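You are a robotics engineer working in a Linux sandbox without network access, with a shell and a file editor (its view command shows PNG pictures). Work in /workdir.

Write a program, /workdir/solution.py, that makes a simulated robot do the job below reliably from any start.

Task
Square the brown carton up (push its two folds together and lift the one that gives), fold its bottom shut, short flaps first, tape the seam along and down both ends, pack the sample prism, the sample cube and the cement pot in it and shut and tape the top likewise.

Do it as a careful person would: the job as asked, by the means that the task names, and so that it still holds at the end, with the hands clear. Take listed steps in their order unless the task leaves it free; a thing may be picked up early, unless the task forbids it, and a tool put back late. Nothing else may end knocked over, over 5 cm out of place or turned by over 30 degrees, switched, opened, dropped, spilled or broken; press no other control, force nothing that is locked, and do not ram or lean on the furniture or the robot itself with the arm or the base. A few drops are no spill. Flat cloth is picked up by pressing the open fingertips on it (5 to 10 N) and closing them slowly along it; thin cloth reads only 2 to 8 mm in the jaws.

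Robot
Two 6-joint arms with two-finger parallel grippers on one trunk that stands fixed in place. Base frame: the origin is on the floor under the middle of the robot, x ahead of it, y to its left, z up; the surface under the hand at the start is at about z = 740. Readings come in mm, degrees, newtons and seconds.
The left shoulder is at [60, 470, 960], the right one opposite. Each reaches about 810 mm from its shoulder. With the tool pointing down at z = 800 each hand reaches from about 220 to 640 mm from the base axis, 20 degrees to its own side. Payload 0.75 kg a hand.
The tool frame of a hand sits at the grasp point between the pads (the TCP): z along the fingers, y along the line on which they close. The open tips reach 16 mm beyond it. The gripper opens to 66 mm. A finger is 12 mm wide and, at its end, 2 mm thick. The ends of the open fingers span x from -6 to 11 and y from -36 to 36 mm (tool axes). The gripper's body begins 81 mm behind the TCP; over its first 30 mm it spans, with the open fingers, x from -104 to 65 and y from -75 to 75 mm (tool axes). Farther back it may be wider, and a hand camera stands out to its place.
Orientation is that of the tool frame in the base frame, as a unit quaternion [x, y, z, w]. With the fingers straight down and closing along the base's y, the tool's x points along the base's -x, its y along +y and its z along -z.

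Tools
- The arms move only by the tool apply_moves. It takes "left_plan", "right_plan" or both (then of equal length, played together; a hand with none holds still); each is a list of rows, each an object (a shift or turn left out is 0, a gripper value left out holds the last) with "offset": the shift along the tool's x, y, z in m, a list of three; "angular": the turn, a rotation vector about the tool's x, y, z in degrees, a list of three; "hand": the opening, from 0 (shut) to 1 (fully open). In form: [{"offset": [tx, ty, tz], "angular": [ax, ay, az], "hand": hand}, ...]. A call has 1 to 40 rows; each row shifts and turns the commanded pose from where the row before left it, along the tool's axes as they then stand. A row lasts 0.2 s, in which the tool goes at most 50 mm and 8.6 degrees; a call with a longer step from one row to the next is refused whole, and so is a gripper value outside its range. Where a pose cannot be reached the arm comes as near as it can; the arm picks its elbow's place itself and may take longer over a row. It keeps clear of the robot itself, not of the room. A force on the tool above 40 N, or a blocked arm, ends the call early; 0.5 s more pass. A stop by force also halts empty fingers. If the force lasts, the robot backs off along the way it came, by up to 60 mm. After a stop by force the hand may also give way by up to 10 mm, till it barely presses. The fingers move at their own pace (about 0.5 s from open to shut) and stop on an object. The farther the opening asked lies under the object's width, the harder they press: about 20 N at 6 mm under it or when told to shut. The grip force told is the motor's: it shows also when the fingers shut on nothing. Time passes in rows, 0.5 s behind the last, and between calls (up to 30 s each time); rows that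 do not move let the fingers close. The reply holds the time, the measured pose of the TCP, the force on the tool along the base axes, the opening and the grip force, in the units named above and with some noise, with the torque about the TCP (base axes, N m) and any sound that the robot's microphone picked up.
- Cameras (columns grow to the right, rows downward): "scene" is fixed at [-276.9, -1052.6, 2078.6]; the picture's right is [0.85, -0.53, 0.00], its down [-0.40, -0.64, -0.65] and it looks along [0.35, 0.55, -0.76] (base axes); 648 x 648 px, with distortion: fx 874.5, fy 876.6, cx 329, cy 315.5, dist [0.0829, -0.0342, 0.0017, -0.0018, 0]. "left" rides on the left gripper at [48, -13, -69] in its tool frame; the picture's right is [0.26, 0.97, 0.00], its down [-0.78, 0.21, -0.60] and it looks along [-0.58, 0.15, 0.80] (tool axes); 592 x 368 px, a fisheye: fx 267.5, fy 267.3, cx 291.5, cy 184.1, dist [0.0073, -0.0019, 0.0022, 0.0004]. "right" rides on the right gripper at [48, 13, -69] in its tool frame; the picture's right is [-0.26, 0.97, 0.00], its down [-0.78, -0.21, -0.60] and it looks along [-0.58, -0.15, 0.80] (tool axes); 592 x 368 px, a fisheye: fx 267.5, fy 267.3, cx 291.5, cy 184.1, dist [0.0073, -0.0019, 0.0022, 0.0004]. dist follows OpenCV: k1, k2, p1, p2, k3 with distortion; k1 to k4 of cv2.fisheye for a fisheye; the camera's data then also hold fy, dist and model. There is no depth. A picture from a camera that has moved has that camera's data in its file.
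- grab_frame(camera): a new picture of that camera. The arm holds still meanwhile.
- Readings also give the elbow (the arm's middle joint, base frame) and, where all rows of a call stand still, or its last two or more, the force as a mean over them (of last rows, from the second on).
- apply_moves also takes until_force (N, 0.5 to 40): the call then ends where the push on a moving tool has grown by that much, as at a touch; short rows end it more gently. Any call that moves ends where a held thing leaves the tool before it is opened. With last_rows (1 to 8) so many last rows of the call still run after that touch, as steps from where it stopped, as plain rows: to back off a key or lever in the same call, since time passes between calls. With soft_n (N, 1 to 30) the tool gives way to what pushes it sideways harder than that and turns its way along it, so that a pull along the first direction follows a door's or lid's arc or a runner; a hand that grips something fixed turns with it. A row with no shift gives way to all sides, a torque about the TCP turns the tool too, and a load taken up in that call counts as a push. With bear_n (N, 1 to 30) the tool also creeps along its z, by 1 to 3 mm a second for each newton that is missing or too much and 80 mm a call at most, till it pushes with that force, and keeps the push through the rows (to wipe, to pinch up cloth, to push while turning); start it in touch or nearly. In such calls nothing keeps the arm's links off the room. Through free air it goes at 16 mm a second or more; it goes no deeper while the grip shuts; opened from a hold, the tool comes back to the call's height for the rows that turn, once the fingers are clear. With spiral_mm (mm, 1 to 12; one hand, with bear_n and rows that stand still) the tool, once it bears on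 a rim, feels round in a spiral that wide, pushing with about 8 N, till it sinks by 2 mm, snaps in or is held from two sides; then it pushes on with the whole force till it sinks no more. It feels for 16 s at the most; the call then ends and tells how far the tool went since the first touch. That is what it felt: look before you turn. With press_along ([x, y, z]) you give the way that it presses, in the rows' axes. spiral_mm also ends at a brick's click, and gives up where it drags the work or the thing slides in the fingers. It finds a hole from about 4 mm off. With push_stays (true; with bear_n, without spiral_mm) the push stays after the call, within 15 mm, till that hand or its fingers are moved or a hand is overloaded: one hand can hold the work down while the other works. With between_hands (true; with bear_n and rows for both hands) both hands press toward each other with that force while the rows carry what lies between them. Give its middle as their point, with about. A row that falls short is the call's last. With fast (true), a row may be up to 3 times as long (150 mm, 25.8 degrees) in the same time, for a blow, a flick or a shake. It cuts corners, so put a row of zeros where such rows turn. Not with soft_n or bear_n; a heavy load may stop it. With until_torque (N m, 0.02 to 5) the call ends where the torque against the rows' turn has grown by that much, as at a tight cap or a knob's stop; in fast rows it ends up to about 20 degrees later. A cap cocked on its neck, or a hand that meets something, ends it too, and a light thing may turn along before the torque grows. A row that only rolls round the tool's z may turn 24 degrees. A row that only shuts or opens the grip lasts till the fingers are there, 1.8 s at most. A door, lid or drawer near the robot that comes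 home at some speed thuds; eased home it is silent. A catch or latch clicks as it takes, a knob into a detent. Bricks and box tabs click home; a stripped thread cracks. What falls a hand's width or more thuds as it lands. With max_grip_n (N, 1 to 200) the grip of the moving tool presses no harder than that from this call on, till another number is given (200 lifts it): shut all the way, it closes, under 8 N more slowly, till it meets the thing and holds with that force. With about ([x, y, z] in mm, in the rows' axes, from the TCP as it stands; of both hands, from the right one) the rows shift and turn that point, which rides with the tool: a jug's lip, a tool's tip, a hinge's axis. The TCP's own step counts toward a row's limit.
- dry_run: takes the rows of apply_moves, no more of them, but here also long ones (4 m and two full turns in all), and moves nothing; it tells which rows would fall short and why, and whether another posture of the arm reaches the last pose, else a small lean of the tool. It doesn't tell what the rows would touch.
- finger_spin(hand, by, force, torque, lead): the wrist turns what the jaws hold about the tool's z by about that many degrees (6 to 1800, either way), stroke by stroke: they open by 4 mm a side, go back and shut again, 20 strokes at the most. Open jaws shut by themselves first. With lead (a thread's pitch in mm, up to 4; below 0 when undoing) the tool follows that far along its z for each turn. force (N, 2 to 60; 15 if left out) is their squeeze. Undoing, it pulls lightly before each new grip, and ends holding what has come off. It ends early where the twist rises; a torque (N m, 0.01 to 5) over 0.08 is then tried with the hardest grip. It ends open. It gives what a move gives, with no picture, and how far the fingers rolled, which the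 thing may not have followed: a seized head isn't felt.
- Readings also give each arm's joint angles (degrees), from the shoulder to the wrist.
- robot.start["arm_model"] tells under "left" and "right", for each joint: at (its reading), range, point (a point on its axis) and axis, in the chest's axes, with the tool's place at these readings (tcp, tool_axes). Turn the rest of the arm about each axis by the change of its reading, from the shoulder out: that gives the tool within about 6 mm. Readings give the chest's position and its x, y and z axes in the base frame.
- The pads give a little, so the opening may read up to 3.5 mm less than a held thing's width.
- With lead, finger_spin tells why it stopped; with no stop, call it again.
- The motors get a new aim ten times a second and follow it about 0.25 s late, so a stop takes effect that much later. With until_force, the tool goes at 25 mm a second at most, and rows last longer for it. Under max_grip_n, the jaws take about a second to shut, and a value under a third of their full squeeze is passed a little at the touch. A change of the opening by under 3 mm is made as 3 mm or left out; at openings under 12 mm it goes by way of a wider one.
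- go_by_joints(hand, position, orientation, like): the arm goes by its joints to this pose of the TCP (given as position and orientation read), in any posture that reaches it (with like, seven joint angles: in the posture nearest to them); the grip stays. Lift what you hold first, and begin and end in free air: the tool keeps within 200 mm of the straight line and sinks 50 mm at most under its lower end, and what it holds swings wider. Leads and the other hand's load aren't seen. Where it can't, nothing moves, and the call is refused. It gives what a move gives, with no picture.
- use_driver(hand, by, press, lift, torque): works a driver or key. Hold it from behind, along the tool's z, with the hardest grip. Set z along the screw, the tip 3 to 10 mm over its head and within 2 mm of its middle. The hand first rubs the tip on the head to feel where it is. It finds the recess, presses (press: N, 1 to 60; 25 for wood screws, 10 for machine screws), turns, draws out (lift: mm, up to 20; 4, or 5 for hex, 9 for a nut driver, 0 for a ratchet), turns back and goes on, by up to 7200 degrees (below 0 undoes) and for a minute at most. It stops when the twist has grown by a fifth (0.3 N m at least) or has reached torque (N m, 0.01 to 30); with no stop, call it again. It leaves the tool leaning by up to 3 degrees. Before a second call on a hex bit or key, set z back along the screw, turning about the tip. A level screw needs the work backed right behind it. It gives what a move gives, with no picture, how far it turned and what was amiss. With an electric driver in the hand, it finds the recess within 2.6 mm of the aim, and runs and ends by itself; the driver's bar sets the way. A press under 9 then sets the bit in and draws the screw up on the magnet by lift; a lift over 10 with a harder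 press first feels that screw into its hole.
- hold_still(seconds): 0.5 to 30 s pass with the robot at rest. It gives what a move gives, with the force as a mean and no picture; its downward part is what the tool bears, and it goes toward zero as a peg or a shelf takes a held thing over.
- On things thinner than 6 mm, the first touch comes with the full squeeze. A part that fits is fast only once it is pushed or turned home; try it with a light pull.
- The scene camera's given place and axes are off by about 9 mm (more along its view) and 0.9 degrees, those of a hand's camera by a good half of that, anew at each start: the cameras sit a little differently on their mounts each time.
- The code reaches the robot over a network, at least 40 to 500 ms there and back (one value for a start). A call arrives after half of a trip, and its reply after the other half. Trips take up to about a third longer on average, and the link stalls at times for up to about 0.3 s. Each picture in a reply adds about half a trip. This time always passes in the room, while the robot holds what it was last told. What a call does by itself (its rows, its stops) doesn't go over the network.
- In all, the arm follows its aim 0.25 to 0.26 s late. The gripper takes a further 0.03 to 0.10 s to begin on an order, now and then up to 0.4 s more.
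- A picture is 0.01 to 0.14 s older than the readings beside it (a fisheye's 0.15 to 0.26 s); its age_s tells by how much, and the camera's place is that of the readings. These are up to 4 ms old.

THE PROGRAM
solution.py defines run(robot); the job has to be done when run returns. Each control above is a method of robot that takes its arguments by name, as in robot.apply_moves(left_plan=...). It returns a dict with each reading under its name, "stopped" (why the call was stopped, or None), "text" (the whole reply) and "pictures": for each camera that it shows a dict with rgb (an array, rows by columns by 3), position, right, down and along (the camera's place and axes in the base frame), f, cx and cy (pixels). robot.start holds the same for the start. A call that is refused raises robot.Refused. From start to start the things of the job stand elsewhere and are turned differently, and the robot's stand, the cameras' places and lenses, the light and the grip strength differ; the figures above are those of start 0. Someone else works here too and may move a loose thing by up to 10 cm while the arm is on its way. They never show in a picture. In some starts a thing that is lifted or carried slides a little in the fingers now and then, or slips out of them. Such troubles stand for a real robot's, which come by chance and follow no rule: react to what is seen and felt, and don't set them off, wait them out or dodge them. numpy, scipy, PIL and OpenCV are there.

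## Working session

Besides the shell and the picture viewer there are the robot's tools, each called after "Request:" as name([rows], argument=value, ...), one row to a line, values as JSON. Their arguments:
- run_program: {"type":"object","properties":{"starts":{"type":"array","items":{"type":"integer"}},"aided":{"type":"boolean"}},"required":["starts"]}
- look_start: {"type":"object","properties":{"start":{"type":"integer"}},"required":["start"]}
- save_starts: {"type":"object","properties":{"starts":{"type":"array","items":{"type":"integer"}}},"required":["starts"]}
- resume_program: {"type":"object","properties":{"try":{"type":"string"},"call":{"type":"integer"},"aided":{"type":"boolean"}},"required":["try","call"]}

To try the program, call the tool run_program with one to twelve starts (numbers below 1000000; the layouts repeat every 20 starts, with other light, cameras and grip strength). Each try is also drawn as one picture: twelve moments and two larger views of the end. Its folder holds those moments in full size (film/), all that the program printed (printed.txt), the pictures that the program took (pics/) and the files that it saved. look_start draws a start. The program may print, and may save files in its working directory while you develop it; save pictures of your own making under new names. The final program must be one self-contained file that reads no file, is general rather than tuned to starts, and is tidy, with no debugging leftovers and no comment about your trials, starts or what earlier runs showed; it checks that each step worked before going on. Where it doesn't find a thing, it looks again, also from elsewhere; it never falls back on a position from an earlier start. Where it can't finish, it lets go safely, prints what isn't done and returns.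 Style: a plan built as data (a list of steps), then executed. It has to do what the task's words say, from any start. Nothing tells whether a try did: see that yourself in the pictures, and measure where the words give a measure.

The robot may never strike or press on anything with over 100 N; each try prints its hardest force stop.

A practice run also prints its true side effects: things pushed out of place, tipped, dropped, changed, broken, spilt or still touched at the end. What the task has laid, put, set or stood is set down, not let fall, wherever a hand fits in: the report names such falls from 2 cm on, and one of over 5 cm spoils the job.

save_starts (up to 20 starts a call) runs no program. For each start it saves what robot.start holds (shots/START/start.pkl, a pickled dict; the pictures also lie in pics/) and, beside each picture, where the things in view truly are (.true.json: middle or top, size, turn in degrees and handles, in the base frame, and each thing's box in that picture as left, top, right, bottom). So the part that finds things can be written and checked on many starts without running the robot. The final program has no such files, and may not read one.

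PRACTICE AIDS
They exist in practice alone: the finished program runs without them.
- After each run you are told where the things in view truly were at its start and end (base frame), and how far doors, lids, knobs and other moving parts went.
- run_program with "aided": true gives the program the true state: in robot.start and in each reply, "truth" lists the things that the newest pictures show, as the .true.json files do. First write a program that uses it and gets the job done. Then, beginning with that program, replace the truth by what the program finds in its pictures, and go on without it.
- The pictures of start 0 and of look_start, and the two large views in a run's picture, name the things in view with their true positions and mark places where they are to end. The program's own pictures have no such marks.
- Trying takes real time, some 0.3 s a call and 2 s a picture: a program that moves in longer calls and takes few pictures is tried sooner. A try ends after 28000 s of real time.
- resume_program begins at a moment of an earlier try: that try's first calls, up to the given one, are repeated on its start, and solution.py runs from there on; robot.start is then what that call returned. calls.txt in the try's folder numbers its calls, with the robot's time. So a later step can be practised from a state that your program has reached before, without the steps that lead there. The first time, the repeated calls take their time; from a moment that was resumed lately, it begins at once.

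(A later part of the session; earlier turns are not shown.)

```bash
cd /workdir; cat src/g_carton.py
```

```text
# -------------------------------------------------------------------------------------- carton

def find_carton(job):
    """Measures the carton when it is not known how its walls and flaps stand."""
    guesses = []
    for carton in filter(None, (job.carton, job.turning)):
        guesses.append(carton)
        if carton.stance == "lying":
            guesses += [carton._replace(shear=shear) for shear in (FLAT, 12, 24, 36, 50, 64, 78)]
        else:
            guesses += [carton._replace(upper=vec(long, short, long, short)) for long, short in
                        ((0, 0), (0, 22), (0, 45), (0, 65), (0, 85), (22, 90), (45, 90), (68, 90), (90, 90))]
    was_shut = (job.carton.upper == SHUT).all() and job.turning is None
    views = job.look_round_carton(guesses=guesses)
    shut, job.turning = job.carton._replace(upper=SHUT), None
    if job.carton.upper[[NEAR, FAR]].min() > 70 or was_shut and not shut.shows_open(views, job.gun):
        job.carton = shut


def sheet_path(job):
    """Base poses through which the flat carton can slide to its spot, well clear of the gun."""
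    start, goal = job.carton.base, job.spot("lying")
    middle = pose(HALF_WIDE * X)
    A, B = start @ middle, goal @ middle
    rim = [(u, v, 0) for u in np.linspace(-120, 290, 15) for v in (-142, -70, 0, 70, 142)]
    rated = []
    for left, early in itertools.product((0, 30, 60), (0, 0.5, 1)):
        via = pose(A[:3, 3] + (0.5 + early / 2) * (B[:3, 3] - A[:3, 3]) + left * Y, blend(A, B, 0.5 - early / 2)[:3, :3])
        path = [blend(P, Q, t) @ inv(middle) for P, Q in ((A, via), (via, B)) for t in (0.25, 0.5, 0.75, 1)]
        room = room_from([GUN.bounds(job.gun)], apply(np.array(path), rim)).min()
        rated.append((min(room, 15) - 0.03 * left - early, [start] + path))
    return max(rated, key=lambda r: r[0])[1]


def slide_grip(job, side, path, places):
    """A hand's poses with the fingertips at one of some places on the flat carton along a path; or None."""
    arm, rated = job.arms[side], []
    for place, down in itertools.product(places, (88, 75, 62, 52, 43)):
        points = apply(np.array(path), [(*place, 10)])[:, 0]
        toward = unit((points.mean(0) - shoulder(side)) * (1, 1, 0))
        poses = np.array([pointing(point, toward, down) for point in points])
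        q = arm.joints(poses)
        if max(map(arm.stretch, poses)) < REACH and easy(q).all() and points[:, 0].min() > job.edges[0] + 12:
            room = job.clearance(side, q, ignore=("carton", "table", "beyond")).min()
            rated.append((min(room, 15) + 0.2 * down - 0.03 * np.abs(place - places[0]).sum(), poses))
    return max(rated, key=lambda r: r[0], default=(0, None))[1]


def plan_slide(job):
    """The carton's next place and the hands' poses on the way; one hand alone draws it nearer without turning it."""
    path = sheet_path(job)
    grips = {side: slide_grip(job, side, path, grid(offsets, (0, -35, 35)))
             for side, offsets in (("left", (-85, -45, 0)), ("right", (250, 210, 170)))}
    if any(poses is None for poses in grips.values()):
        way = 0.6 * (apply(path[-1], HALF_WIDE * X) - apply(path[0], HALF_WIDE * X))
        path = [shifted(path[0], share * way) for share in np.linspace(0, 1, 5)]
        ahead = HALF_WIDE * X + np.outer((90, 50, 20), unit(way) @ path[0][:3, :3])
        grips = {"right": slide_grip(job, "right", path, ahead[:, :2])}
    if grips["right"] is None:
        raise Trouble("the flat carton is out of reach")
    return path[-1], grips


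def slide_into_place(job, slack=0):
    """Slides the flat carton to where both hands can work on it."""
    for _ in range(6):
        off = job.carton.base[:3, 3] - job.spot("lying")[:3, 3]
        if abs(off[0] - 2.5) < 7.5 + slack / 2 and abs(off[1]) < 12 + slack and gap(job.carton.base, job.spot("lying"))[1] < 2.5 + slack / 5:
            return
        above = (65 + 170 * sind(job.carton.shear)) * Z
        job.approach(lambda _: {side: shifted(poses[0], above) for side, poses in plan_slide(job)[1].items()})
        end, grips = plan_slide(job)
        job.move(**{side: [shifted(poses[0], 12 * Z)] for side, poses in grips.items()})
        grips = {side: pose((job.feel(side, poses[0]) - 1) * Z) @ poses for side, poses in grips.items()}
        job.move(speed=8, **{side: (poses[0], -7 * Z) for side, poses in grips.items()})
        job.move(speed=10, turn=3, **{side: [(B, 3.3 * unit(B[:3, 3] - A[:3, 3]) - 7 * Z) for A, B in zip(poses, poses[1:])]
                                      for side, poses in grips.items()})
        job.move(speed=10, **{side: [(poses[-1], -3 * Z), shifted(poses[-1], 5 * Z), shifted(poses[-1], above + 20 * Z)]
                              for side, poses in grips.items()})
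        job.carton = job.carton._replace(base=end)
        job.measure_carton(*grips)
    raise Trouble("the flat carton does not come to its place")


SQUEEZE_HEIGHTS = (9.7, 11.2, 8.2, 12.5)                # over the table, of the fingertip that is to lift the right fold
# The right wall's angle and the squeeze between the folds, in stages after each of which the lift is checked.
RAISING = (((5, 15), (10, 14), (15, 12), (20, 10)), ((30, 8), (40, 6)), ((50, 5), (60, 4), (70, 3), (78, 3)))
ASTRIDE = 33.0                                          # the opening of the fingers that bend the walls


def at_left_fold(carton, u, z):
    return pointing(apply(carton.base, (u, 0, z)), carton.along, 50, roll=-90)


def at_right_fold(carton, u, z, down=70):
    return pointing(apply(carton.base, (u, 0, z)), -carton.along, down, roll=90)


def on_arc(angle):
    """Where the right fold is, along and above the base, with the right wall raised by an angle."""
    return 122 + 170 * cosd(angle), 4.5 + 170 * sind(angle)


def astride(carton, angle, above=0.0, back=0.0):
    """The right hand with one finger on the right wall, raised by an angle, and the other on the top."""
    down = 62 + max(angle - 90, 0) / 5
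    u, z = 120 + 170 * cosd(angle) + BOARD, 2 * BOARD + 170 * sind(angle) + above
    u -= ASTRIDE * (sind(down) / 2 + cosd(down) * cosd(max(angle, down)) / sind(max(angle, down)))
    return at_right_fold(carton, u + back * cosd(down), z - ASTRIDE / 2 * cosd(down) + back * sind(down), down)


def come_to_folds(job):
    """Sets the left fingertips down at the left fold, and has the right hand wait over the right one."""
    def waiting(carton):
        return {"left": at_left_fold(carton, -150, 90), "right": astride(carton, carton.shear, back=100)}

    job.approach(waiting)
    job.move(left=at_left_fold(job.carton, -146, 14))
    job.settle("left", at_left_fold(job.carton, -134, 3))


def raise_fold(job, height):
    """Pushes the two folds together, lifts the right one and lets it sink back as far as it will."""
    carton = job.carton
    along, stop = carton.along, at_left_fold(carton, -122, 0)
    job.move(right=at_right_fold(carton, 312, 22))
    height += job.feel("right", at_right_fold(carton, 306, 0))
    trim = job.settle("right", at_right_fold(carton, 299, height), axes=(0, 0, 1))
    pusher = shifted(at_right_fold(carton, 292, height), trim)
    job.move(speed=8, rest=2, left=(at_left_fold(carton, -122, 1), 2 * along), right=(pusher, -2 * along))
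    job.move(speed=8, left=(stop, 2 * along - 6 * Z))
    job.move(speed=8, rest=3, left=(stop, 15 * along - 6 * Z), right=(pusher, -15 * along))
    log('  squeeze', height, apply(inv(carton.base), job.left.tip), apply(inv(carton.base), job.right.tip))  #dev
    for stage in RAISING:
        left, right = [], []
        for angle, force in stage:
            u, z = on_arc(angle)
            line = unit((u + 120) * along + (z - 4) * Z)
            left.append((stop, force * (line @ along) * along - 6 * Z))
            right.append((at_right_fold(carton, u, z, 70 - angle / 10), -force * line))
        job.move(speed=8, left=left, right=right)
        miss = norm(job.right.tip - job.left.tip) - norm(apply(right[-1][0], FINGERTIP) - apply(stop, FINGERTIP))
        log('  raised', angle, 'miss', miss, apply(inv(carton.base), job.left.tip), apply(inv(carton.base), job.right.tip), brief('right wall'))  #dev
        if not -12 < miss < 10:
            break
    sinking = [at_right_fold(carton, *on_arc(lower), 70 - lower / 10) for lower in range(angle - 10, 20, -10)]
    job.move(speed=10, left=at_left_fold(carton, -126, 4), right=sinking + [at_right_fold(carton, 325, min(z, 70))])
    job.move(left=at_left_fold(carton, -150, 90), right=at_right_fold(carton, 325, 160))


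def bend_walls(job):
    """Leads the raised fold on, far beyond square, so that the walls spring back to about square."""
    carton, along = job.carton, job.carton.along
    job.grip("right", ASTRIDE / 66)
    job.move(speed=8, left=[at_left_fold(carton, -122, 1), (at_left_fold(carton, -122, 0), 2 * along - 6 * Z)],
             right=[shifted(astride(carton, carton.shear, 0, back), 14 * along) for back in (30, 0)])
    job.move(speed=8, right=[(astride(carton, angle), -3 * along) for angle in np.linspace(carton.shear, 86, 8)])
    job.move(speed=8, rest=2, right=(astride(carton, 87), -3 * along - 10 * Z))
    trim = job.right.tool()[2, 3] - job.right.goal[2, 3]
    log('  astride', trim, apply(inv(carton.base), job.right.tip), brief('right wall'))  #dev
    job.move(speed=8, right=(astride(carton, 87, trim), -3 * along - 10 * Z))
    job.move(speed=20, left=[at_left_fold(carton, u, z) for u, z in ((-140, 20), (-160, 100), (-260, 230))])
    job.move(speed=8, rest=5, right=[(astride(carton, angle, trim), -2 * along - force * Z)
                                     for angle, force in ((95, 9), (105, 6), (115, 4), (125, 3), (134, 3))])
    job.move(speed=8, right=[astride(carton, angle, trim + above) for angle, above in zip(range(125, 70, -10), (1, 1, 1, 1, 2, 9))])
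    job.move(right=astride(carton, 70, 30, 50))


def open_carton(job):
    """Opens the flat carton so far that its right fold stays off the table."""
    for height in SQUEEZE_HEIGHTS:
        if job.carton.shear > 4.5:
            break
        slide_into_place(job)
        come_to_folds(job)
        raise_fold(job, height)
        job.carton = job.carton._replace(shear=24)
        find_carton(job)
    if job.carton.shear <= 4.5:
        raise Trouble("the right fold does not come up")


def square_up(job):
    """Makes the opened carton a tube that stands about square by itself."""
    if job.carton.stance == "lying" and job.carton.shear < 62:
        slide_into_place(job, 25)
        come_to_folds(job)
        bend_walls(job)
        job.carton = job.carton._replace(shear=75)
        find_carton(job)
    if job.carton.shear < 62:
        raise Trouble("the carton has not stayed open")


def pinch(place, along, roll, down, spread=0, force=0):
    """Both hands' poses and pushes with the fingertips on the short walls, to either side of a place."""
    return {side: (pointing(place + sign * (124 + spread) * along, -sign * along, down, roll * sign), -sign * force * along)
            for side, sign in SIGN.items()}


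def turn_between_hands(job, point, rolls, down, opening, pivot, goal):
    """Lifts the carton by a point on its short walls to a pivot (x, z), rolls it there and sets it down as `goal`."""
    def hands(*stops):
        legs = [pinch(place, along, roll, down, spread, force) for place, along, roll, spread, force in stops]
        return {side: [leg[side] for leg in legs] for side in SIDES}

    def waiting(carton):
        poses = pinch(apply(carton.frame, point) + 130 * Z, carton.along, rolls[0], down, 55)
        return {side: T for side, (T, _) in poses.items()}

    job.approach(waiting, opening, wrist_up=True)
    start, along, force = apply(job.carton.frame, point), job.carton.along, 9.5
    job.move(**hands((start, along, rolls[0], 40, 0)))
    job.measure_carton(*SIDES)
    start, along = apply(job.carton.frame, point), job.carton.along
    job.move(speed=6, rest=2, **hands((start, along, rolls[0], 12, 0), (start, along, rolls[0], 0, 0), (start, along, rolls[0], 0, force)))
    log('  pinched', job.left.tip - start, job.right.tip - start)  #dev
    turn = goal.base[:3, :3] @ spin(0, rolls[0] - rolls[1]) @ job.carton.base[:3, :3].T
    end = goal.frame[:3, 3] + turn @ (start - job.carton.frame[:3, 3]) * (1, 0, 1)
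    pivot = vec(pivot[0], (start[1] + end[1]) / 2, pivot[1])
    job.turning = goal
    rolling, lift = [(pivot, goal.along, roll, 0, force) for roll in np.linspace(*rolls, 4)], min(35, pivot[2] - start[2]) * Z
    job.move(speed=14, **hands((start + lift, along, rolls[0], 0, force), *rolling, (end + 0.8 * lift, goal.along, rolls[1], 0, force)))
    log('  turned', job.left.tip - end, job.right.tip - end)  #dev
    job.move(speed=5, rest=2, **hands((end - 4 * Z, goal.along, rolls[1], 0, force)))
    job.move(speed=6, **hands((end - 4 * Z, goal.along, rolls[1], 0, 0), (end, goal.along, rolls[1], 25, 0)))
    job.move(**hands((end + 190 * Z, goal.along, rolls[1], 50, 0)))
    job.carton, job.turning = goal, job.carton
    job.look_round_carton()
    job.turning = None


def stand_bottom_up(job):
    if job.carton.stance == "lying":
        point = vec(28 * cosd(job.carton.shear) / sind(job.carton.shear), 28, 0)
        turn_between_hands(job, point, (-90, 0), 0, 1, (350, 942), Carton(job.spot("bottom up"), "bottom up", 86))


def turn_upright(job):
    if job.carton.stance == "bottom up":
        goal = Carton(job.spot("upright"), "upright", 180 - SQUARE, OPEN, SHUT)
        turn_between_hands(job, -38 * Z, (-85, 95), 5, 0, (352, 915), goal)


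def centre_carton(job):
    """Brings the standing carton back to its spot if it has been moved: lifted if bottom up, else slid."""
    for _ in range(3):
        goal = job.carton._replace(base=job.spot(job.carton.stance))
        distance, angle = gap(job.carton.base, goal.base)
        if distance < 27 and angle < 10:
            return
        if job.pressing:
            job.pressing = False
            job.move(speed=8, left=[(job.left.goal, -2 * Z), shifted(job.left.goal, 25 * Z), shifted(job.left.goal, 120 * Z)])
            find_carton(job)
            continue
        height, lift = {"bottom up": (36, 14), "upright": (15, 0)}[goal.stance]
        turn_between_hands(job, height * Z, (0, 0), 5, 0, (goal.base[0, 3], goal.frame[2, 3] + height + lift), goal)


TOP, SEAM_FORCE = 57.3, 13.0                            # the shut flaps' height over the middle; what holds them
CREASE_ANGLES, CREASE_MOMENTS = (0, 12, 30, 60, 90, 160), vec(0, 200, 330, 420, 450, 500)    # N mm, of a long flap
# How a fingertip leads a flap: where on it, and with what heading (from the carton's x), dip and roll of the hand.
Stroke = namedtuple("Stroke", "flap offset radius bearing dips roll")
FOLD_LEFT = Stroke(LEFT, 0, 60, 0, (10, 58, 69, 85), 0)      # square to the flap at first, else the tips slide and the tube shears
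FOLD_RIGHT = Stroke(RIGHT, 0, 60, 180, (10, 58, 69, 85), 0)
HOLD_LEFT = Stroke(LEFT, 42, 40, 0, (33, 33, 33, 33), 0)
FOLD_NEAR = Stroke(NEAR, 10, 66, 70, (33, 45, 45, 45), 90)
FOLD_FAR = Stroke(FAR, -10, 56, 210, (50, 50, 50, 50), 0)
EASE_FAR = FOLD_FAR._replace(offset=0, radius=74)       # takes less force, for a carton that is not pushed back


def on_flap(job, side, stroke, angle, force=0.0, away=0.0, above=0.0):
    """The pose that has a fingertip on a flap at an angle, and a push that folds the flap on."""
    flap = job.carton.flap_frame(stroke.flap, angle)
    point = apply(flap, (stroke.offset, -3.3 - away, stroke.radius)) + above * Z
    bearing, dip = yaw_of(job.carton.base) + stroke.bearing, np.interp(angle, (0, 90, 130, 160), stroke.dips)
    T = job.arms[side].within_reach(lambda turn: pointing(point, heading(bearing - turn), dip, stroke.roll))
    return T, force * flap[:3, 1]


def come_to_flaps(job, **strokes):
    """Brings shut fingertips to just outside standing flaps."""
    job.approach(lambda _: {side: on_flap(job, side, stroke, 0, away=55, above=45)[0] for side, stroke in strokes.items()})
    job.move(**{side: [on_flap(job, side, stroke, 0, away=away)[0] for away in (40, 14)] for side, stroke in strokes.items()})


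def fold(job, angles, **strokes):
    """Leads flaps through angles; each hand pushes as much more or less as it takes to keep up."""
    extra = dict.fromkeys(strokes, 0.0)
    for angle in angles:
        for _ in range(4):
            aims = {side: on_flap(job, side, stroke, angle, 1) for side, stroke in strokes.items()}
            forces = {side: np.interp(angle, CREASE_ANGLES, CREASE_MOMENTS) * (0.7 if stroke.flap % 2 else 1) / stroke.radius
                      for side, stroke in strokes.items()}
            job.move(speed=9, **{side: (T, max(forces[side] + extra[side], 0) * normal) for side, (T, normal) in aims.items()})
            lags = {side: (apply(T, FINGERTIP) - job.arms[side].tip) @ normal for side, (T, normal) in aims.items()}
            log('  fold', angle, *[f"{s[0]} lag {lags[s]:.1f} f {forces[s] + extra[s]:.1f} e {job.arms[s].tip - apply(aims[s][0], FINGERTIP)}" for s in aims], *flaps('top' if job.carton.stance == 'upright' else 'bottom'), brief('brown carton'))  #dev
            for side, (_, normal) in aims.items():
                extra[side] = np.clip(extra[side] + 0.6 * lags[side] / (job.arms[side].compliance(normal) + 0.7), -3, 4.5)
            if max(lags.values()) > 14:
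                raise Trouble(f"a flap does not fold to {angle} degrees")
            if max(lags.values()) < 4.5:
                break


def let_spring_back(job, **strokes):
    job.move(speed=12, **{side: [on_flap(job, side, stroke, angle)[0] for angle in (130, 110, 90, 70, 50)]
                          for side, stroke in strokes.items()})
    job.move(**{side: on_flap(job, side, stroke, 0, away=50, above=70)[0] for side, stroke in strokes.items()})


def set_flaps(job, angle, *flaps):
    upper = job.carton.upper.copy()
    upper[list(flaps)] = angle
    job.carton = job.carton._replace(upper=upper)


def hold_seam(job):
    """Slides the left fingertips from the near flap onto the seam, so that they hold both long flaps alone."""
    job.move(speed=6, right=on_flap(job, "right", FOLD_FAR, 90, 11))
    set_flaps(job, 90, NEAR, FAR)
    job.carton = job.carton._replace(shear=SQUARE if job.carton.stance == "bottom up" else 180 - SQUARE)
    with suppress(Trouble):
        job.measure_carton(*SIDES)
    across, ahead, nudge = FOLD_NEAR._replace(radius=92.5), job.carton.frame[:3, 1], 0.7
    job.move(speed=5, left=on_flap(job, "left", FOLD_NEAR, 84, 5))
    for angle, force in ((85, 4), (90, SEAM_FORCE)):
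        T, push = on_flap(job, "left", across, angle, force)
        for _ in range(5):
            job.move(speed=5, left=(T, push + nudge * ahead))
            log('  crossing', nudge, apply(inv(job.carton.frame), job.left.tip))  #dev
            short = (apply(T, FINGERTIP) - job.left.tip) @ ahead
            if short < 3:
                break
            nudge += min(0.15 * short, 1)
        nudge = min(nudge, 0.7) + np.clip(0.15 * short, -1.2, 0)
    job.move(speed=5, left=(T, push))
    job.move(speed=8, right=on_flap(job, "right", FOLD_FAR, 65)[0])
    job.shift("right", 70 * Z + 80 * job.carton.along)
    job.grip("right", 1)
    views = job.look_round_carton(("right",))
    tip = apply(inv(job.carton.frame), job.left.tip)
    log('  held', tip)  #dev
    if tip[2] > TOP + 7 or job.carton.shows_open(views, job.gun):
        raise Trouble("the long flaps are not held shut")
    job.pressing = True


def press_seam(job):
    """Sets the left fingertips on the seam of long flaps that tape holds already."""
    across = FOLD_NEAR._replace(radius=88)
    job.approach(lambda _: {"left": on_flap(job, "left", across, 90, above=70)[0]})
    trim = job.settle("left", on_flap(job, "left", across, 90, above=14)[0], axes=(1, 1, 0))
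    T, push = on_flap(job, "left", across, 90, SEAM_FORCE)
    job.move(speed=5, left=[shifted(T, trim), (T, push)])
    job.pressing = True


SHORT_ANGLES, LONG_ANGLES = (0, 15, 30, 45, 60, 75, 90), (0, 8, 16, 24, 32, 42, 54, 66, 78, 88)
OVER_ANGLES = (105, 120, 135, 146, 152, 152)


def short_flaps_in(job):
    return job.carton.upper[[LEFT, RIGHT]].min() > 72


def shut_long_flaps(job):
    if job.pressing:
        return
    if (job.carton.upper == SHUT).all():
        return press_seam(job)
    come_to_flaps(job, left=FOLD_NEAR, right=FOLD_FAR)
    fold(job, LONG_ANGLES, left=FOLD_NEAR, right=FOLD_FAR)
    hold_seam(job)


def shut_bottom(job):
    """The empty carton slides easily, so opposite flaps are folded together; the short ones far in, so that they stay."""
    if not short_flaps_in(job):
        come_to_flaps(job, left=FOLD_LEFT, right=FOLD_RIGHT)
        fold(job, SHORT_ANGLES + OVER_ANGLES, left=FOLD_LEFT, right=FOLD_RIGHT)
        let_spring_back(job, left=FOLD_LEFT, right=FOLD_RIGHT)
        set_flaps(job, 90, LEFT, RIGHT)
    shut_long_flaps(job)


def shut_top(job):
    """The goods leave room to fold only the right short flap far in; the left one is held till the far flap lies on it."""
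    if short_flaps_in(job):
        return shut_long_flaps(job)
    come_to_flaps(job, left=HOLD_LEFT, right=FOLD_RIGHT)
    fold(job, SHORT_ANGLES, left=HOLD_LEFT, right=FOLD_RIGHT)
    job.move(speed=5, left=on_flap(job, "left", HOLD_LEFT, 92, 8))
    fold(job, OVER_ANGLES, right=FOLD_RIGHT)
    let_spring_back(job, right=FOLD_RIGHT)
    set_flaps(job, 90, LEFT, RIGHT)
    come_to_flaps(job, right=EASE_FAR)
    job.move(speed=5, left=(job.left.goal, 2 * job.carton.frame[:3, 1] - 12 * Z))
    fold(job, LONG_ANGLES, right=EASE_FAR)
    job.move(speed=5, right=[on_flap(job, "right", FOLD_FAR, 88, 7), on_flap(job, "right", FOLD_FAR, 90, 11)])
    job.move(speed=5, left=(job.left.goal, -3 * Z))
    job.shift("left", 15 * Z, 115 * Z - 60 * job.carton.along, speed=15)
    set_flaps(job, 90, FAR)
    come_to_flaps(job, left=FOLD_NEAR)
    fold(job, LONG_ANGLES, left=FOLD_NEAR)
    hold_seam(job)
```

```bash
cd /workdir; cat src/e_job.py; cat dev/build; cat dev/s; cat dev/c
```

```text
# ------------------------------------------------------------------------------ what is known

GOODS_PLANE = TopView((190, 760), (-200, 440), 3)
# Where the cameras look for the goods and for the gun, and from above where.
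GOODS_OUTLOOKS = (((320, 20), (300, 50)), ((310, 230), (290, 240)), ((530, 240), (480, 260)),
                  ((560, 50), (470, 120)), ((430, 140), (390, 170)))
GUN_OUTLOOKS = (((450, -560), (400, -500)), ((450, -620), (400, -700)))


class Job(Rig):
    """The rig with what is known of the things."""

    def __init__(self, robot):
        super().__init__(robot)
        self.left, self.right = self.arms.values()
        self.unknown = {}                               # regions in which things may stand unseen
        self.edges = None                               # the table's least x and greatest y
        self.carton = None
        self.places = {}                                # of the goods on the table
        self.packed = {}                                # of the goods in the carton, in its base's frame
        self.gun = self.gun_home = None                 # where the gun lies, and where it lay at first
        self.holds = {}                                 # of held things, in the tool frame
        self.seat = None                                # how the held gun sits between the pads
        self.turning = None                             # the other stance that the carton may have while it is turned
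        self.pressing = False                           # whether the left hand holds the long flaps shut

    def obstacles(self):
        boxes = {**super().obstacles(), **self.unknown}
        boxes.update({good.name: good.solid.bounds(self.places[good.name]) for good in GOODS if good.name in self.places})
        if self.carton:
            boxes["carton"] = self.carton.bounds
        if self.gun is not None:
            boxes["gun"] = GUN.bounds(self.gun)
        return boxes

    def forget_hold(self, side):
        arm = self.arms[side]
        arm.load, arm.contact, arm.cargo = (0.0, NONE), FINGERTIP, np.zeros((0, 4))
        del self.holds[side]

    def spot(self, stance):
        """The base pose at which both arms can work on the carton in a stance."""
        x = np.clip(self.edges[0] + 85, 332, 345)
        if stance == "lying":
            gun, half = GUN.bounds(self.gun_home)
            return level(x, np.clip(gun[1, 3] + np.abs(gun[1, :3]) @ half + 355, -140, -70), TABLE, -90)
        return level(x, -130, TABLE, -90) if stance == "bottom up" else level(x - 3, -80, TABLE, -90)

    def tour(self, side, outlooks, attempt):
        """Pictures of the table from above; each further attempt looks from other places."""
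        aside = 70 * min(attempt, 1) * heading(100 + 130 * attempt)
        views = [self.look("scene")]
        for target, wish in outlooks:
            try:
                views.append(self.look_at(side, vec(*target, TABLE), vec(*wish, 1065) + aside))
            except Trouble:
                continue
        return views

    def find_goods(self, goods):
        for good in goods:
            self.places.pop(good.name, None)
        self.unknown["low"] = (pose((500, 0, TABLE)), vec(500, 900, 60))
        for attempt in range(3):
            views = self.tour("left", GOODS_OUTLOOKS, attempt)
            self.edges = self.edges or find_table_edges(views)
            for good in goods:
                others = [(other, self.places[other.name]) for other in GOODS if other.name in self.places]
                if good.name not in self.places and (place := find_good(views, good, GOODS_PLANE, others)) is not None:
                    self.places[good.name] = place
                    truth_place(good.name, place)  #dev
            missing = [good.name for good in goods if good.name not in self.places]
            if not missing:
                del self.unknown["low"]
                return
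        raise Trouble(f"the {' and the '.join(missing)} cannot be found")

    def find_gun(self):
        self.grip("right", 1)
        for attempt in range(3):
            place = find_gun(self.tour("right", GUN_OUTLOOKS, attempt))
            if place is not None:
                self.gun = place
                truth_place('blue tape gun', place)  #dev
                return
        raise Trouble("the tape gun cannot be found")

    def measure_carton(self, *hands, guesses=None):
        """Measures the carton with the scene camera and the cameras of hands, as they stand; gives the pictures."""
        views = [self.look(camera) for camera in ("scene",) + hands]
        best, rating, share = None, 0, 0
        for reach in (18, 130):
            for guess in guesses or [self.carton]:
                carton, found = guess.fitted(views, reach)
                truth_carton(carton, found, reach, hands)  #dev
                expected = not guesses and gap(carton.frame, guess.frame)[0] < 8
                found = found._replace(share=found.share + 0.1 * expected)
                if found.count > 25 and merit(found, 0.58) > 1.05 * rating:
                    best, rating, share = carton, merit(found, 0.58), found.share
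            if share > 0.78:
                break
        if best is None:
            raise Trouble("the carton is not to be seen as expected")
        self.carton = best
        return views

    def look_round_carton(self, sides=SIDES, guesses=None):
        """Measures the carton from well above its ends."""
        centre = (guesses or [self.carton])[0].frame[:3, 3]
        for attempt in range(2):
            for side in sides:
                self.face(side, centre, centre + (60 * attempt, -(230 - 70 * attempt) * SIGN[side], 300))
            try:
                return self.measure_carton(*sides, guesses=guesses)
            except Trouble:
                if attempt:
                    raise

    def approach(self, poses, opening=0, wrist_up=False):
        """Takes hands to poses(carton), and measures the carton from there until it stays as expected."""
        for _ in range(3):
            before, targets = self.carton.frame, poses(self.carton)
            for side, T in targets.items():
                if opening is not None and abs(self.arms[side].width / 66 - opening) > 0.1:
                    self.grip(side, opening)
                self.travel(side, T, wrist_up)
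            try:
                self.measure_carton(*targets)
            except Trouble:
                self.look_round_carton(tuple(targets))
                continue
            distance, angle = gap(before, self.carton.frame)
            if distance < 15 and angle < 6:
                return
        raise Trouble("the carton does not stay in its place")


def calibrate(job):
    """Finds the flat carton, and by many looks at it the errors of arms and cameras."""
    job.unknown["beyond"] = (pose((650, 0, 870)), vec(200, 900, 140))
    for side, arm in job.arms.items():
        job.swing(side, np.maximum(arm.q - (0, 12, 0, 0, 0, 0), LIMITS[:, 0] + 5))
    job.go_home()
    views = [job.look("scene")]
    for side in SIDES:
        views.append(job.look_at(side, vec(380, -180 - 60 * SIGN[side], TABLE), vec(300, -180 - 150 * SIGN[side], 1180)))
        job.go_home(side)
    sheet = find_sheet(views[:1] * 2 + views)
    far = apply(sheet, grid((-120, 290), (142,), (0,)))[:, 0].max()
    job.unknown = {"beyond": (pose((far + 300, -250, 870)), vec(300, 350, 140)), "low": (pose((500, 0, TABLE)), vec(500, 900, 60))}
    calibration = Calibration(job, sheet)
    for view in views:
        calibration.add(calibration.update(view))
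    for side in SIDES:
        sights = 0
        for q in itertools.islice(calibration.postures(side), 18):
            try:
                job.travel(side, q)
            except Trouble:
                continue
            sights += calibration.add(job.look(side))
            if sights == 10:
                break
        job.go_home(side)
        if sights < 6:
            raise Trouble(f"the {side} camera has too few sights of the carton")
    calibration.add(job.look("scene"))
    agreement = calibration.agreement()  #dev
    kept = calibration.weed()
    log('agreement', agreement.min(), agreement.mean(), len(agreement), 'errors', job.left.errors, job.right.errors, calibration.x[36:])  #dev
    if not (kept[0] and kept[-1] and kept.mean() > 0.85):
        raise Trouble("the sights of the carton disagree")
    job.carton, job.margin = Carton(calibration.sheet), 18.0
    truth_carton(job.carton)  #dev


def survey(job):
    job.find_goods(GOODS)
    job.go_home("left")
    job.find_gun()
    job.gun_home = job.gun
    job.go_home("right")


#!/usr/bin/env python3
"""build [final] [from TRY[:START] STEP] [until STEP] [extra FILE]"""
import sys, glob, os, pickle, re
os.chdir('/workdir'); a = sys.argv[1:]
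src = ''.join(open(f).read() for f in sorted(glob.glob('src/[a-z]_*.py')))
if 'final' in a: src = ''.join(l for l in src.splitlines(True) if not l.rstrip().endswith('#dev'))
else:
    src += open('dev/patch.py').read()
    if 'extra' in a: src += open('dev/' + a[a.index('extra') + 1]).read()
    if 'from' in a:
        t, step = a[a.index('from') + 1:][:2]; t = t.split(':')
        d = glob.glob(f'runs/{int(t[0]):03d}_start{t[1] if len(t) > 1 else "*"}')[0]
        s = [s for s in pickle.load(open(d + '/dev.pkl', 'rb'))['states'] if s[0].startswith(step.split('#')[0])][int((step + '#-1').split('#')[1])]
        name = a[a.index('as') + 1] if 'as' in a else s[0]
        src += f'RESUME = {(name, s[1], s[2])!r}\n'; print(d, 'call', s[1], s[0])
    if 'until' in a: src += f"UNTIL = [s.name for s in PLAN if s.name.startswith({a[a.index('until') + 1]!r})][0]\n"
compile(src, 'solution.py', 'exec'); open('solution.py', 'w').write(src)
#!/bin/bash
# dev/s TRY : per start, the last step, troubles and sounds
for d in $(ls -dv /workdir/runs/$(printf %03d $1)_start*); do
  echo "$(basename $d): $(grep '=====' $d/log.txt | tail -1 | cut -c1-60) | $(tail -1 $d/log.txt)"
  grep -E "TROUBLE|Trouble:|Error|stopped'|thud" $d/log.txt | cut -c1-${W:-170} | head -${N:-8} | sed 's/^/     /'
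done
#!/bin/bash
# compact filter for log lines
sed -E "s/front wall \[[^]]*\]//; s/ +/ /g; s/\. / /g; s/\.\]/]/g; s/\[ /[/g; s/ \]/]/g; s/'rip'/r/g; s/, /,/g; s/ tilt 90//; s/ cent / /; s/\.0\b//g; s/(\.[0-9])[0-9]\b/\1/g; s/ roll / /; s/'//g" | cut -c1-${W:-160}
```

```bash
cd /workdir; cat dev/lib.py | head -40; cat dev/sub.py; grep -n "def \|^class " src/b_arm.py | cut -c1-150; grep -h "blue tape gun" runs/09[23]_start*/log.txt | head -3 | cut -c1-200
```

```text
"""exec this: the program's names, plus loaders for the views of a try"""
import glob, os, json, pickle
exec(''.join(open(f).read() for f in sorted(glob.glob('/workdir/src/[a-z]_*.py'))) + open('/workdir/dev/patch.py').read())
def log(*a): print(*[round(float(x), 2) if isinstance(x, (float, np.floating)) else x for x in a]) if VERBOSE[0] else None
VERBOSE = [True]
def folder(t, s=None): return glob.glob(f'/workdir/runs/{int(t):03d}_start{"*" if s is None else s}')[0]
class NoRobot:
    class Refused(Exception): pass
    start = pickle.load(open('/workdir/shots/0/start.pkl', 'rb'))
def load(d, step='end'):
    D = pickle.load(open(d + '/dev.pkl', 'rb')); job = Job(NoRobot)
    restore(job, pickle.loads([s for s in D['states'] if s[0].startswith(step)][-1][2]))
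    files = sorted(glob.glob(d + '/pics/*.png'), key=lambda f: int(os.path.basename(f).split('_')[0]))
    files = files[len(files) - len(D['views']):]; views = []
    for e, f in zip(D['views'], files):
        assert e['camera'] in os.path.basename(f), (e['camera'], f)
        v = View.__new__(View); vars(v).update(e); v.tints = {}; v.rgb = cv2.imread(f)[:, :, ::-1].copy(); views.append(v)
    return job, views
def draw(v, solid=None, matches=None, balls=False):
    im = v.rgb[:, :, ::-1].copy()
    if solid is not None:
        for p in outline_in(v, solid, 5).uv: cv2.circle(im, tuple(np.round(p * 4).astype(int)), 3, (0, 255, 0), -1, cv2.LINE_AA, 2)
    if matches is not None:
        for p in matches.uv: cv2.circle(im, tuple(np.round(p).astype(int)), 1, (0, 0, 255), -1)
    if balls:
        g = grid(range(6, im.shape[1], 8), range(6, im.shape[0], 8)); s = v.sees(v.T[:3, 3] + v.rays(g) * 1500)
        for p in g[~s]: cv2.circle(im, tuple(p.astype(int)), 1, (255, 0, 255), -1)
    cv2.putText(im, f'{v.n} {v.camera[0]}', (4, 16), 0, .5, (0, 255, 255), 1)
    return im
def montage(ims, cols=3, scale=1.0, name='s'):
    ims = [cv2.resize(i, None, fx=scale * min(1, 368 / i.shape[0] if i.shape[0] == 648 else 1), fy=scale * min(1, 368 / i.shape[0] if i.shape[0] == 648 else 1), interpolation=cv2.INTER_AREA) for i in ims]
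    h, w = max(i.shape[0] for i in ims), max(i.shape[1] for i in ims); out = np.zeros((h * -(-len(ims) // cols), w * min(cols, len(ims)), 3), np.uint8)
    for k, i in enumerate(ims): out[k // cols * h:k // cols * h + i.shape[0], k % cols * w:k % cols * w + i.shape[1]] = i if i.ndim == 3 else i[..., None]
    cv2.imwrite(f'/workdir/tmp/{name}.png', out)
def sub(f, a, b, n=1):
    f = '/workdir/src/' + f if '/' not in f else f
    s = open(f).read(); assert s.count(a) == n, (f, a, s.count(a)); open(f, 'w').write(s.replace(a, b))
26:def shoulder(side):
30:def chain(side, q):
43:def forward(side, q):
47:def inverse(side, T, wrist_up):
62:def joint_margin(q):
66:def easy(q):
71:def pointing(place, toward, down, roll=0, at=FINGERTIP):
79:class Arm:
82:    def __init__(self, side, reply):
91:    def set_errors(self, errors):
99:    def read(self, reply):
103:    def let_be(self):
108:    def tool(self, q=None):
113:    def goal(self):
117:    def tip(self):
120:    def joints(self, T, wrist_up=False):
123:    def nearest_joints(self, T, near):
130:    def stretch(self, T):
133:    def within_reach(self, pose_at, lean=0):
140:    def lead(self, q, push, way):
145:        def lever(point):
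152:    def set_aim(self, q, push=NONE):
157:    def row(self, q, push, opening):
165:    def compliance(self, direction):
170:    def finger_balls(self):
174:    def balls(self, q, cargo=True):
182:    def bulk(self, cargo):
190:class Rig:
193:    def __init__(self, robot):
201:    def obstacles(self):
205:    def call(self, control, **arguments):
218:    def play(self, paths, openings=None, **options):
235:    def relax(self, side):
243:    def command(self, side):
250:    def renew_pushes(self):
259:    def swing(self, side, q):
273:    def move(self, speed=25, turn=5, rest=1, opening=None, **targets):
292:    def shift(self, side, *steps, speed=20):
297:    def settle(self, side, T, push=NONE, axes=(1, 1, 1)):
308:    def feel(self, side, T, push=NONE):
319:    def grip(self, side, opening, force=200):
324:    def rooms(self, side, q, ignore=()):
333:    def clearance(self, side, q, ignore=()):
336:    def route(self, side, q):
341:        def raised(p, by):
359:    def travel(self, side, goal, wrist_up=False):
380:    def stride(self, side, q):
386:    def carry(self, side, q):
394:    def go_home(self, *sides):
398:    def look(self, camera, cargo=True):
417:    def viewpoints(self, side, target, places, room=30):
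431:    def face(self, side, target, wish):
444:    def look_at(self, side, target, wish):
[144]   seen blue tape gun [ 382.66 -590.92] -15.6 None | true cent [386.0, -588.0, 769.0] yaw -15.0 tilt 0
[416]   seen blue tape gun [ 381.34 -590.6 ] -15.26 (260, 0.79) | true cent [386.0, -588.0, 769.0] yaw -15.0 tilt 0
[607]   seen blue tape gun [ 378.14 -592.67] -16.98 (280, 0.82) | true cent [382.0, -590.0, 769.0] yaw -17.0 tilt 0
```

```bash
cd /workdir; cat src/f_goods.py
```

```text
# --------------------------------------------------------------------------------------- goods

LIFT_REACH = {PRISM.name: 520, CUBE.name: 610, POT.name: 630}   # from the left shoulder
PAD_POINT = vec(2, 0, 0)


def reach_of(place):
    return norm(place[..., :2, 3] - shoulder("left")[:2])


def footprint(good, place):
    """Points round a good's foot, for one pose or many."""
    a, b = good.half[:2]
    if good is POT:
        return apply(place, [a * heading(angle) for angle in range(0, 360, 30)])
    return apply(place, [(u, v, 0) for u in np.linspace(-a, a, int(a / 12) + 1) for v in (-b, 0, b)])


def room_from(boxes, points):
    """How far each set of points stays from all the boxes."""
    return np.min([box_distance(*box, points).min(-1) for box in boxes] + [np.full(points.shape[:-2], 1e3)], 0)


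def other_things(job, good):
    return [box for name, box in job.obstacles().items() if name in ("carton", "gun", *job.places) and name != good.name]


def pull_of(good, place):
    """The shift that brings a good near enough to be lifted."""
    excess = reach_of(place) - LIFT_REACH[good.name]
    return unit((shoulder("left") - place[:3, 3]) * (1, 1, 0)) * (excess + 20) * (excess > 0)


def lane_of(good, place):
    """Boxes that cover a good's way as it is pulled in."""
    return [good.solid.bounds(shifted(place, t * pull_of(good, place))) for t in np.linspace(0, 1, 8)]


def working_room(job):
    """Boxes on the table that the carton and the hands at its ends will need."""
    x = job.spot("upright")[0, 3]
    boxes = [(pose((x, 100, TABLE)), vec(62, 125, 50)), (pose((x, -200, TABLE)), vec(190, 285, 50))]
    return boxes + [Carton(base).bounds for base in sheet_path(job)]


def free_spot(job, good, place, avoid):
    """The spot nearest to a place at which a good can be set down and taken again, outside boxes to avoid if there is any."""
    turns = range(-90, 90, 15) if good is PRISM else (0,)
    x = grid(range(220, 660, 10), range(60, 400, 10), turns)
    bearing = atand(x[:, 1] - shoulder("left")[1], x[:, 0] - shoulder("left")[0])
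    spots = pose(x * (1, 1, 0) + TABLE * Z, spin(2, bearing + x[:, 2]))
    spots = spots[(reach_of(spots) > 290) & (reach_of(spots) < LIFT_REACH[good.name] - 12)]
    points = footprint(good, spots)
    edge = np.minimum(points[..., 0].min(1) - max(job.edges[0], PLATFORM_FRONT + 40), job.edges[1] - points[..., 1].max(1))
    shortfall = 30 * np.maximum(0, 32 - room_from(other_things(job, good), points)) + 30 * np.maximum(0, 18 - edge)
    for weight, boxes in avoid:
        shortfall += weight * np.clip(14 - room_from(boxes, points), 0, 60)
    return spots[np.argmin(shortfall + 0.1 * norm(spots[:, :3, 3] - place[:3, 3]))]


def grasps_of(job, good, lean):
    """Poses in which the left hand can take a good, the best first."""
    place, arm, rated = job.places[good.name], job.left, []
    outward = unit((place[:3, 3] - shoulder("left")) * (1, 1, 0))
    for turn in range(0, 360, {PRISM.name: 180, CUBE.name: 90, POT.name: 30}[good.name]):
        toward, top = heading(yaw_of(place) + turn), place[:3, 3] + (2 * good.half[2] - 4) * Z
        try:
            T = arm.within_reach(lambda angle: pointing(top, toward, 90 - angle, at=PAD_POINT), lean)
        except Trouble:
            continue
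        q = arm.joints(T)
        if easy(q) and toward @ outward > -0.35:
            room = job.clearance("left", q, ignore=(good.name, "table", "beyond"))
            rated.append((min(room, 12) + 4 * toward @ outward - 60 * T[2, 2] - 0.008 * gap(T, arm.goal)[1], T))
    if not rated:
        raise Trouble(f"the {good.name} is out of reach")
    return max(rated, key=lambda r: r[0])[1]


def look_again(job, good, reach=14, least=0.58):
    """Tells whether the left camera shows a good about where it is thought to lie; if not, searches for it."""
    before = job.places[good.name]
    place, found = fit_on_table([job.look("left")], good.solid, before, reach, close=True)
    truth_place(good.name, place, found)  #dev
    if found.share > least and found.count >= 14 and gap(before, place)[0] < 0.75 * reach:
        job.places[good.name] = place
        return True
    job.find_goods([good])
    return False


def hover_over(job, good, target):
    """Takes the left hand over target(), a pose that depends on the good's place, till the good is seen to stay."""
    for least in (0.58, 0.5, 0.42, 0.35):
        job.travel("left", shifted(target(), -65 * target()[:3, 2]))
        if look_again(job, good, least=least) and gap(target(), job.left.goal)[1] < 35:
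            return target()
    raise Trouble(f"the {good.name} does not stay in its place")


def pull_in(job, good):
    """Draws a good that is too far out to be lifted toward the arm, with the fingertips on its top."""
    def on_top(part=0.0, above=0.0):
        place = job.places[good.name]
        pull = pull_of(good, place)
        outward = unit((place[:3, 3] - shoulder("left")) * (1, 1, 0))
        point = place[:3, 3] + (2 * good.half[2] + above) * Z + 5 * outward + part * pull
        return job.left.within_reach(lambda lean: pointing(point, outward, 88 - lean))

    job.grip("left", 0)
    hover_over(job, good, on_top)
    pull = pull_of(good, job.places[good.name])
    trim = job.settle("left", on_top(0, 8), axes=(1, 1, 0))
    job.move(speed=8, left=(shifted(on_top(), trim), -8 * Z))
    job.move(speed=8, left=[(shifted(on_top(part), trim), 3.5 * unit(pull) - 8 * Z) for part in np.linspace(0, 1, 6)])
    job.move(speed=8, left=[on_top(1), on_top(1, 70)])
    job.places[good.name] = shifted(job.places[good.name], pull)
    look_again(job, good, 28)


def take(job, good, lean=0):
    """Lifts a good with the left hand."""
    arm = job.left
    job.grip("left", 1)
    T = hover_over(job, good, lambda: grasps_of(job, good, lean))
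    if reach_of(job.places[good.name]) > LIFT_REACH[good.name] + 15:
        raise Trouble(f"the {good.name} lies too far out to be lifted")
    trim = job.settle("left", shifted(T, -26 * T[:3, 2]))
    place, found = fit_on_table([job.look("left")], good.solid, job.places[good.name], 14, close=True)
    truth_place(good.name, place, found)  #dev
    if found.share < 0.35 or (np.abs(apply(inv(job.places[good.name]), place[:3, 3])) > 3 + good.half / 4).any():
        raise Trouble(f"the {good.name} is no longer under the hand")
    job.settle("left", shifted(T, trim))
    job.grip("left", 0)
    if abs(job.grip("left", 0) - 2 * good.half[1] + 2) > 5:
        raise Trouble(f"the hand has missed the {good.name}")
    hold = inv(arm.tool()) @ job.places.pop(good.name)
    job.holds["left"] = (good, hold)
    centres = apply(hold, [(u, 0, good.half[2]) for u in span(good.half[0] - good.half[1], 30)])
    arm.load, arm.cargo = (good.weight, centres.mean(0)), np.column_stack([centres, [1.3 * good.half[1]] * len(centres)])
    job.shift("left", 80 * Z, speed=12)
    truth_hold(job, good)  #dev


def release(job, T):
    """Lowers the left hand to T, where what it holds stands, and lets go gently."""
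    arm = job.left
    trim = job.settle("left", shifted(T, 14 * Z))
    job.move(speed=4, left=shifted(T, trim - 2 * Z))
    arm.load = (0.0, NONE)
    job.move(rest=2, left=shifted(T, trim - 2 * Z))
    for opening in np.linspace(arm.width / 66 + 0.1, 1, 3):
        job.grip("left", min(opening, 1))
    job.forget_hold("left")


def put_down(job, spot):
    """Carries the held good to a place on the table."""
    good, hold = job.holds["left"]
    log('  aside', good.name, spot[:2, 3], yaw_of(spot))  #dev
    targets = [spot @ pose(NONE, spin(2, turn)) @ inv(hold) for turn in range(0, 360, 180 if good is PRISM else 90)]
    outward = unit((spot[:3, 3] - shoulder("left")) * (1, 1, 0))
    T = min(targets, key=lambda T: T[:3, 0] @ outward)
    T = job.left.within_reach(lambda lean: turned(T, np.cross(outward, Z), lean, spot[:3, 3]))
    job.travel("left", shifted(T, 80 * Z))
    release(job, T)
    job.places[good.name] = level(*(T @ hold)[:2, 3], TABLE, yaw_of(T @ hold))
    job.shift("left", -70 * T[:3, 2])
    look_again(job, good)


def arrange(job, goods, needed):
    """Brings goods within lifting reach, and all goods out of the needed boxes."""
    for _ in range(12):
        lying = [good for good in GOODS if good.name in job.places]
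        far = [good for good in lying if pull_of(good, job.places[good.name]).any()]
        lanes = {good.name: lane_of(good, job.places[good.name]) for good in far}

        def within(boxes, good, margin):
            return room_from(boxes, footprint(good, job.places[good.name])) < margin

        def lanes_but(good):
            return [box for name, lane in lanes.items() if name != good.name for box in lane]

        wanted = [good for good in far if good.name in [g.name for g in goods] or within(needed, good, 0)]
        free = [good for good in far if not any(within(lanes[good.name], other, 8) for other in lying if other is not good)]
        near = [good for good in lying if good.name not in lanes]
        blocking = [good for good in near if wanted and within(lanes_but(good), good, 8)]
        in_the_way = [good for good in near if within(needed, good, 0)]
        if wanted and free:
            pull_in(job, free[0])
        elif blocking or in_the_way:
            good = max(blocking or in_the_way, key=lambda g: g.half[0])
            spot = free_spot(job, good, job.places[good.name], [(10, lanes_but(good)), (2, needed)])
            take(job, good)
            put_down(job, spot)
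        elif wanted:
            pull_in(job, min(wanted, key=lambda g: reach_of(job.places[g.name])))
        else:
            return
    raise Trouble("the goods cannot be brought out of the way")


def make_room(job):
    arrange(job, GOODS, working_room(job))
    job.go_home("left")


# Where each good goes: along and across the carton, and the hand's lean along and across it.
BERTHS = {PRISM.name: (-28, 44.5, 0, 24), CUBE.name: (18, -6, 10, 0), POT.name: (-44, -4, 0, 0)}
FLOOR = TABLE + 2 * BOARD


def pack(job, good):
    """Sets a good down in the carton; the prism by the far wall, which takes a hand that leans."""
    along, across, lean, tilt = BERTHS[good.name]
    if good.name in job.packed:
        return

    def inside(above, part=1.0):
        base = job.carton.base

        def hand(angle):
            T = turned(pointing(NONE, base[:3, 0], 90 - angle), base[:3, 0], tilt, NONE)
            lowest = footprint(good, T @ hold)[:, 2].min()
            middle = apply(T @ hold, good.half[2] * Z)
            return shifted(T, (apply(base, (along, across * part, 0)) - middle) * (1, 1, 0) + (FLOOR + above - lowest) * Z)

        return job.left.within_reach(hand, lean)

    arrange(job, [good], [])
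    take(job, good, lean)
    T, hold = job.left.goal, job.holds["left"][1]
    job.travel("left", shifted(T, (1010 - T[2, 3]) * Z + unit(shoulder("left") - T[:3, 3]) * (1, 1, 0) * max(0, reach_of(T) - 490)))
    job.approach(lambda _: {"left": inside(225, 0.65)}, None)
    job.move(speed=15, left=[inside(160, 0.65), inside(105), inside(40)])
    T = inside(0)
    release(job, T)
    job.move(speed=12, left=[shifted(T, -38 * T[:3, 2]), inside(95, 0.8), inside(215, 0.65)])
    berth = level(*apply(T @ hold, good.half[2] * Z)[:2], FLOOR, yaw_of(T @ hold))
    view = job.look_at("left", berth[:3, 3], apply(job.carton.base, (-30, -10, 290)))
    top = apply(berth, grid(span(0.6, 0.2), span(0.6, 0.2), (2,)) * good.half)
    uv = view.project(top[view.sees(top)])
    shown = view.sample("red", uv) > 0.08 if good is POT else view.sample("brown", uv) < 0.075
    truth_place(good.name, berth); log('   shown', len(uv), np.mean(shown), np.median(view.sample("brown", uv)), np.median(view.sample("red", uv)))  #dev
    if shown.sum() < 0.6 * len(uv):
        raise Trouble(f"the {good.name} is not seen at its place in the carton")
    job.packed[good.name] = inv(job.carton.base) @ berth
```

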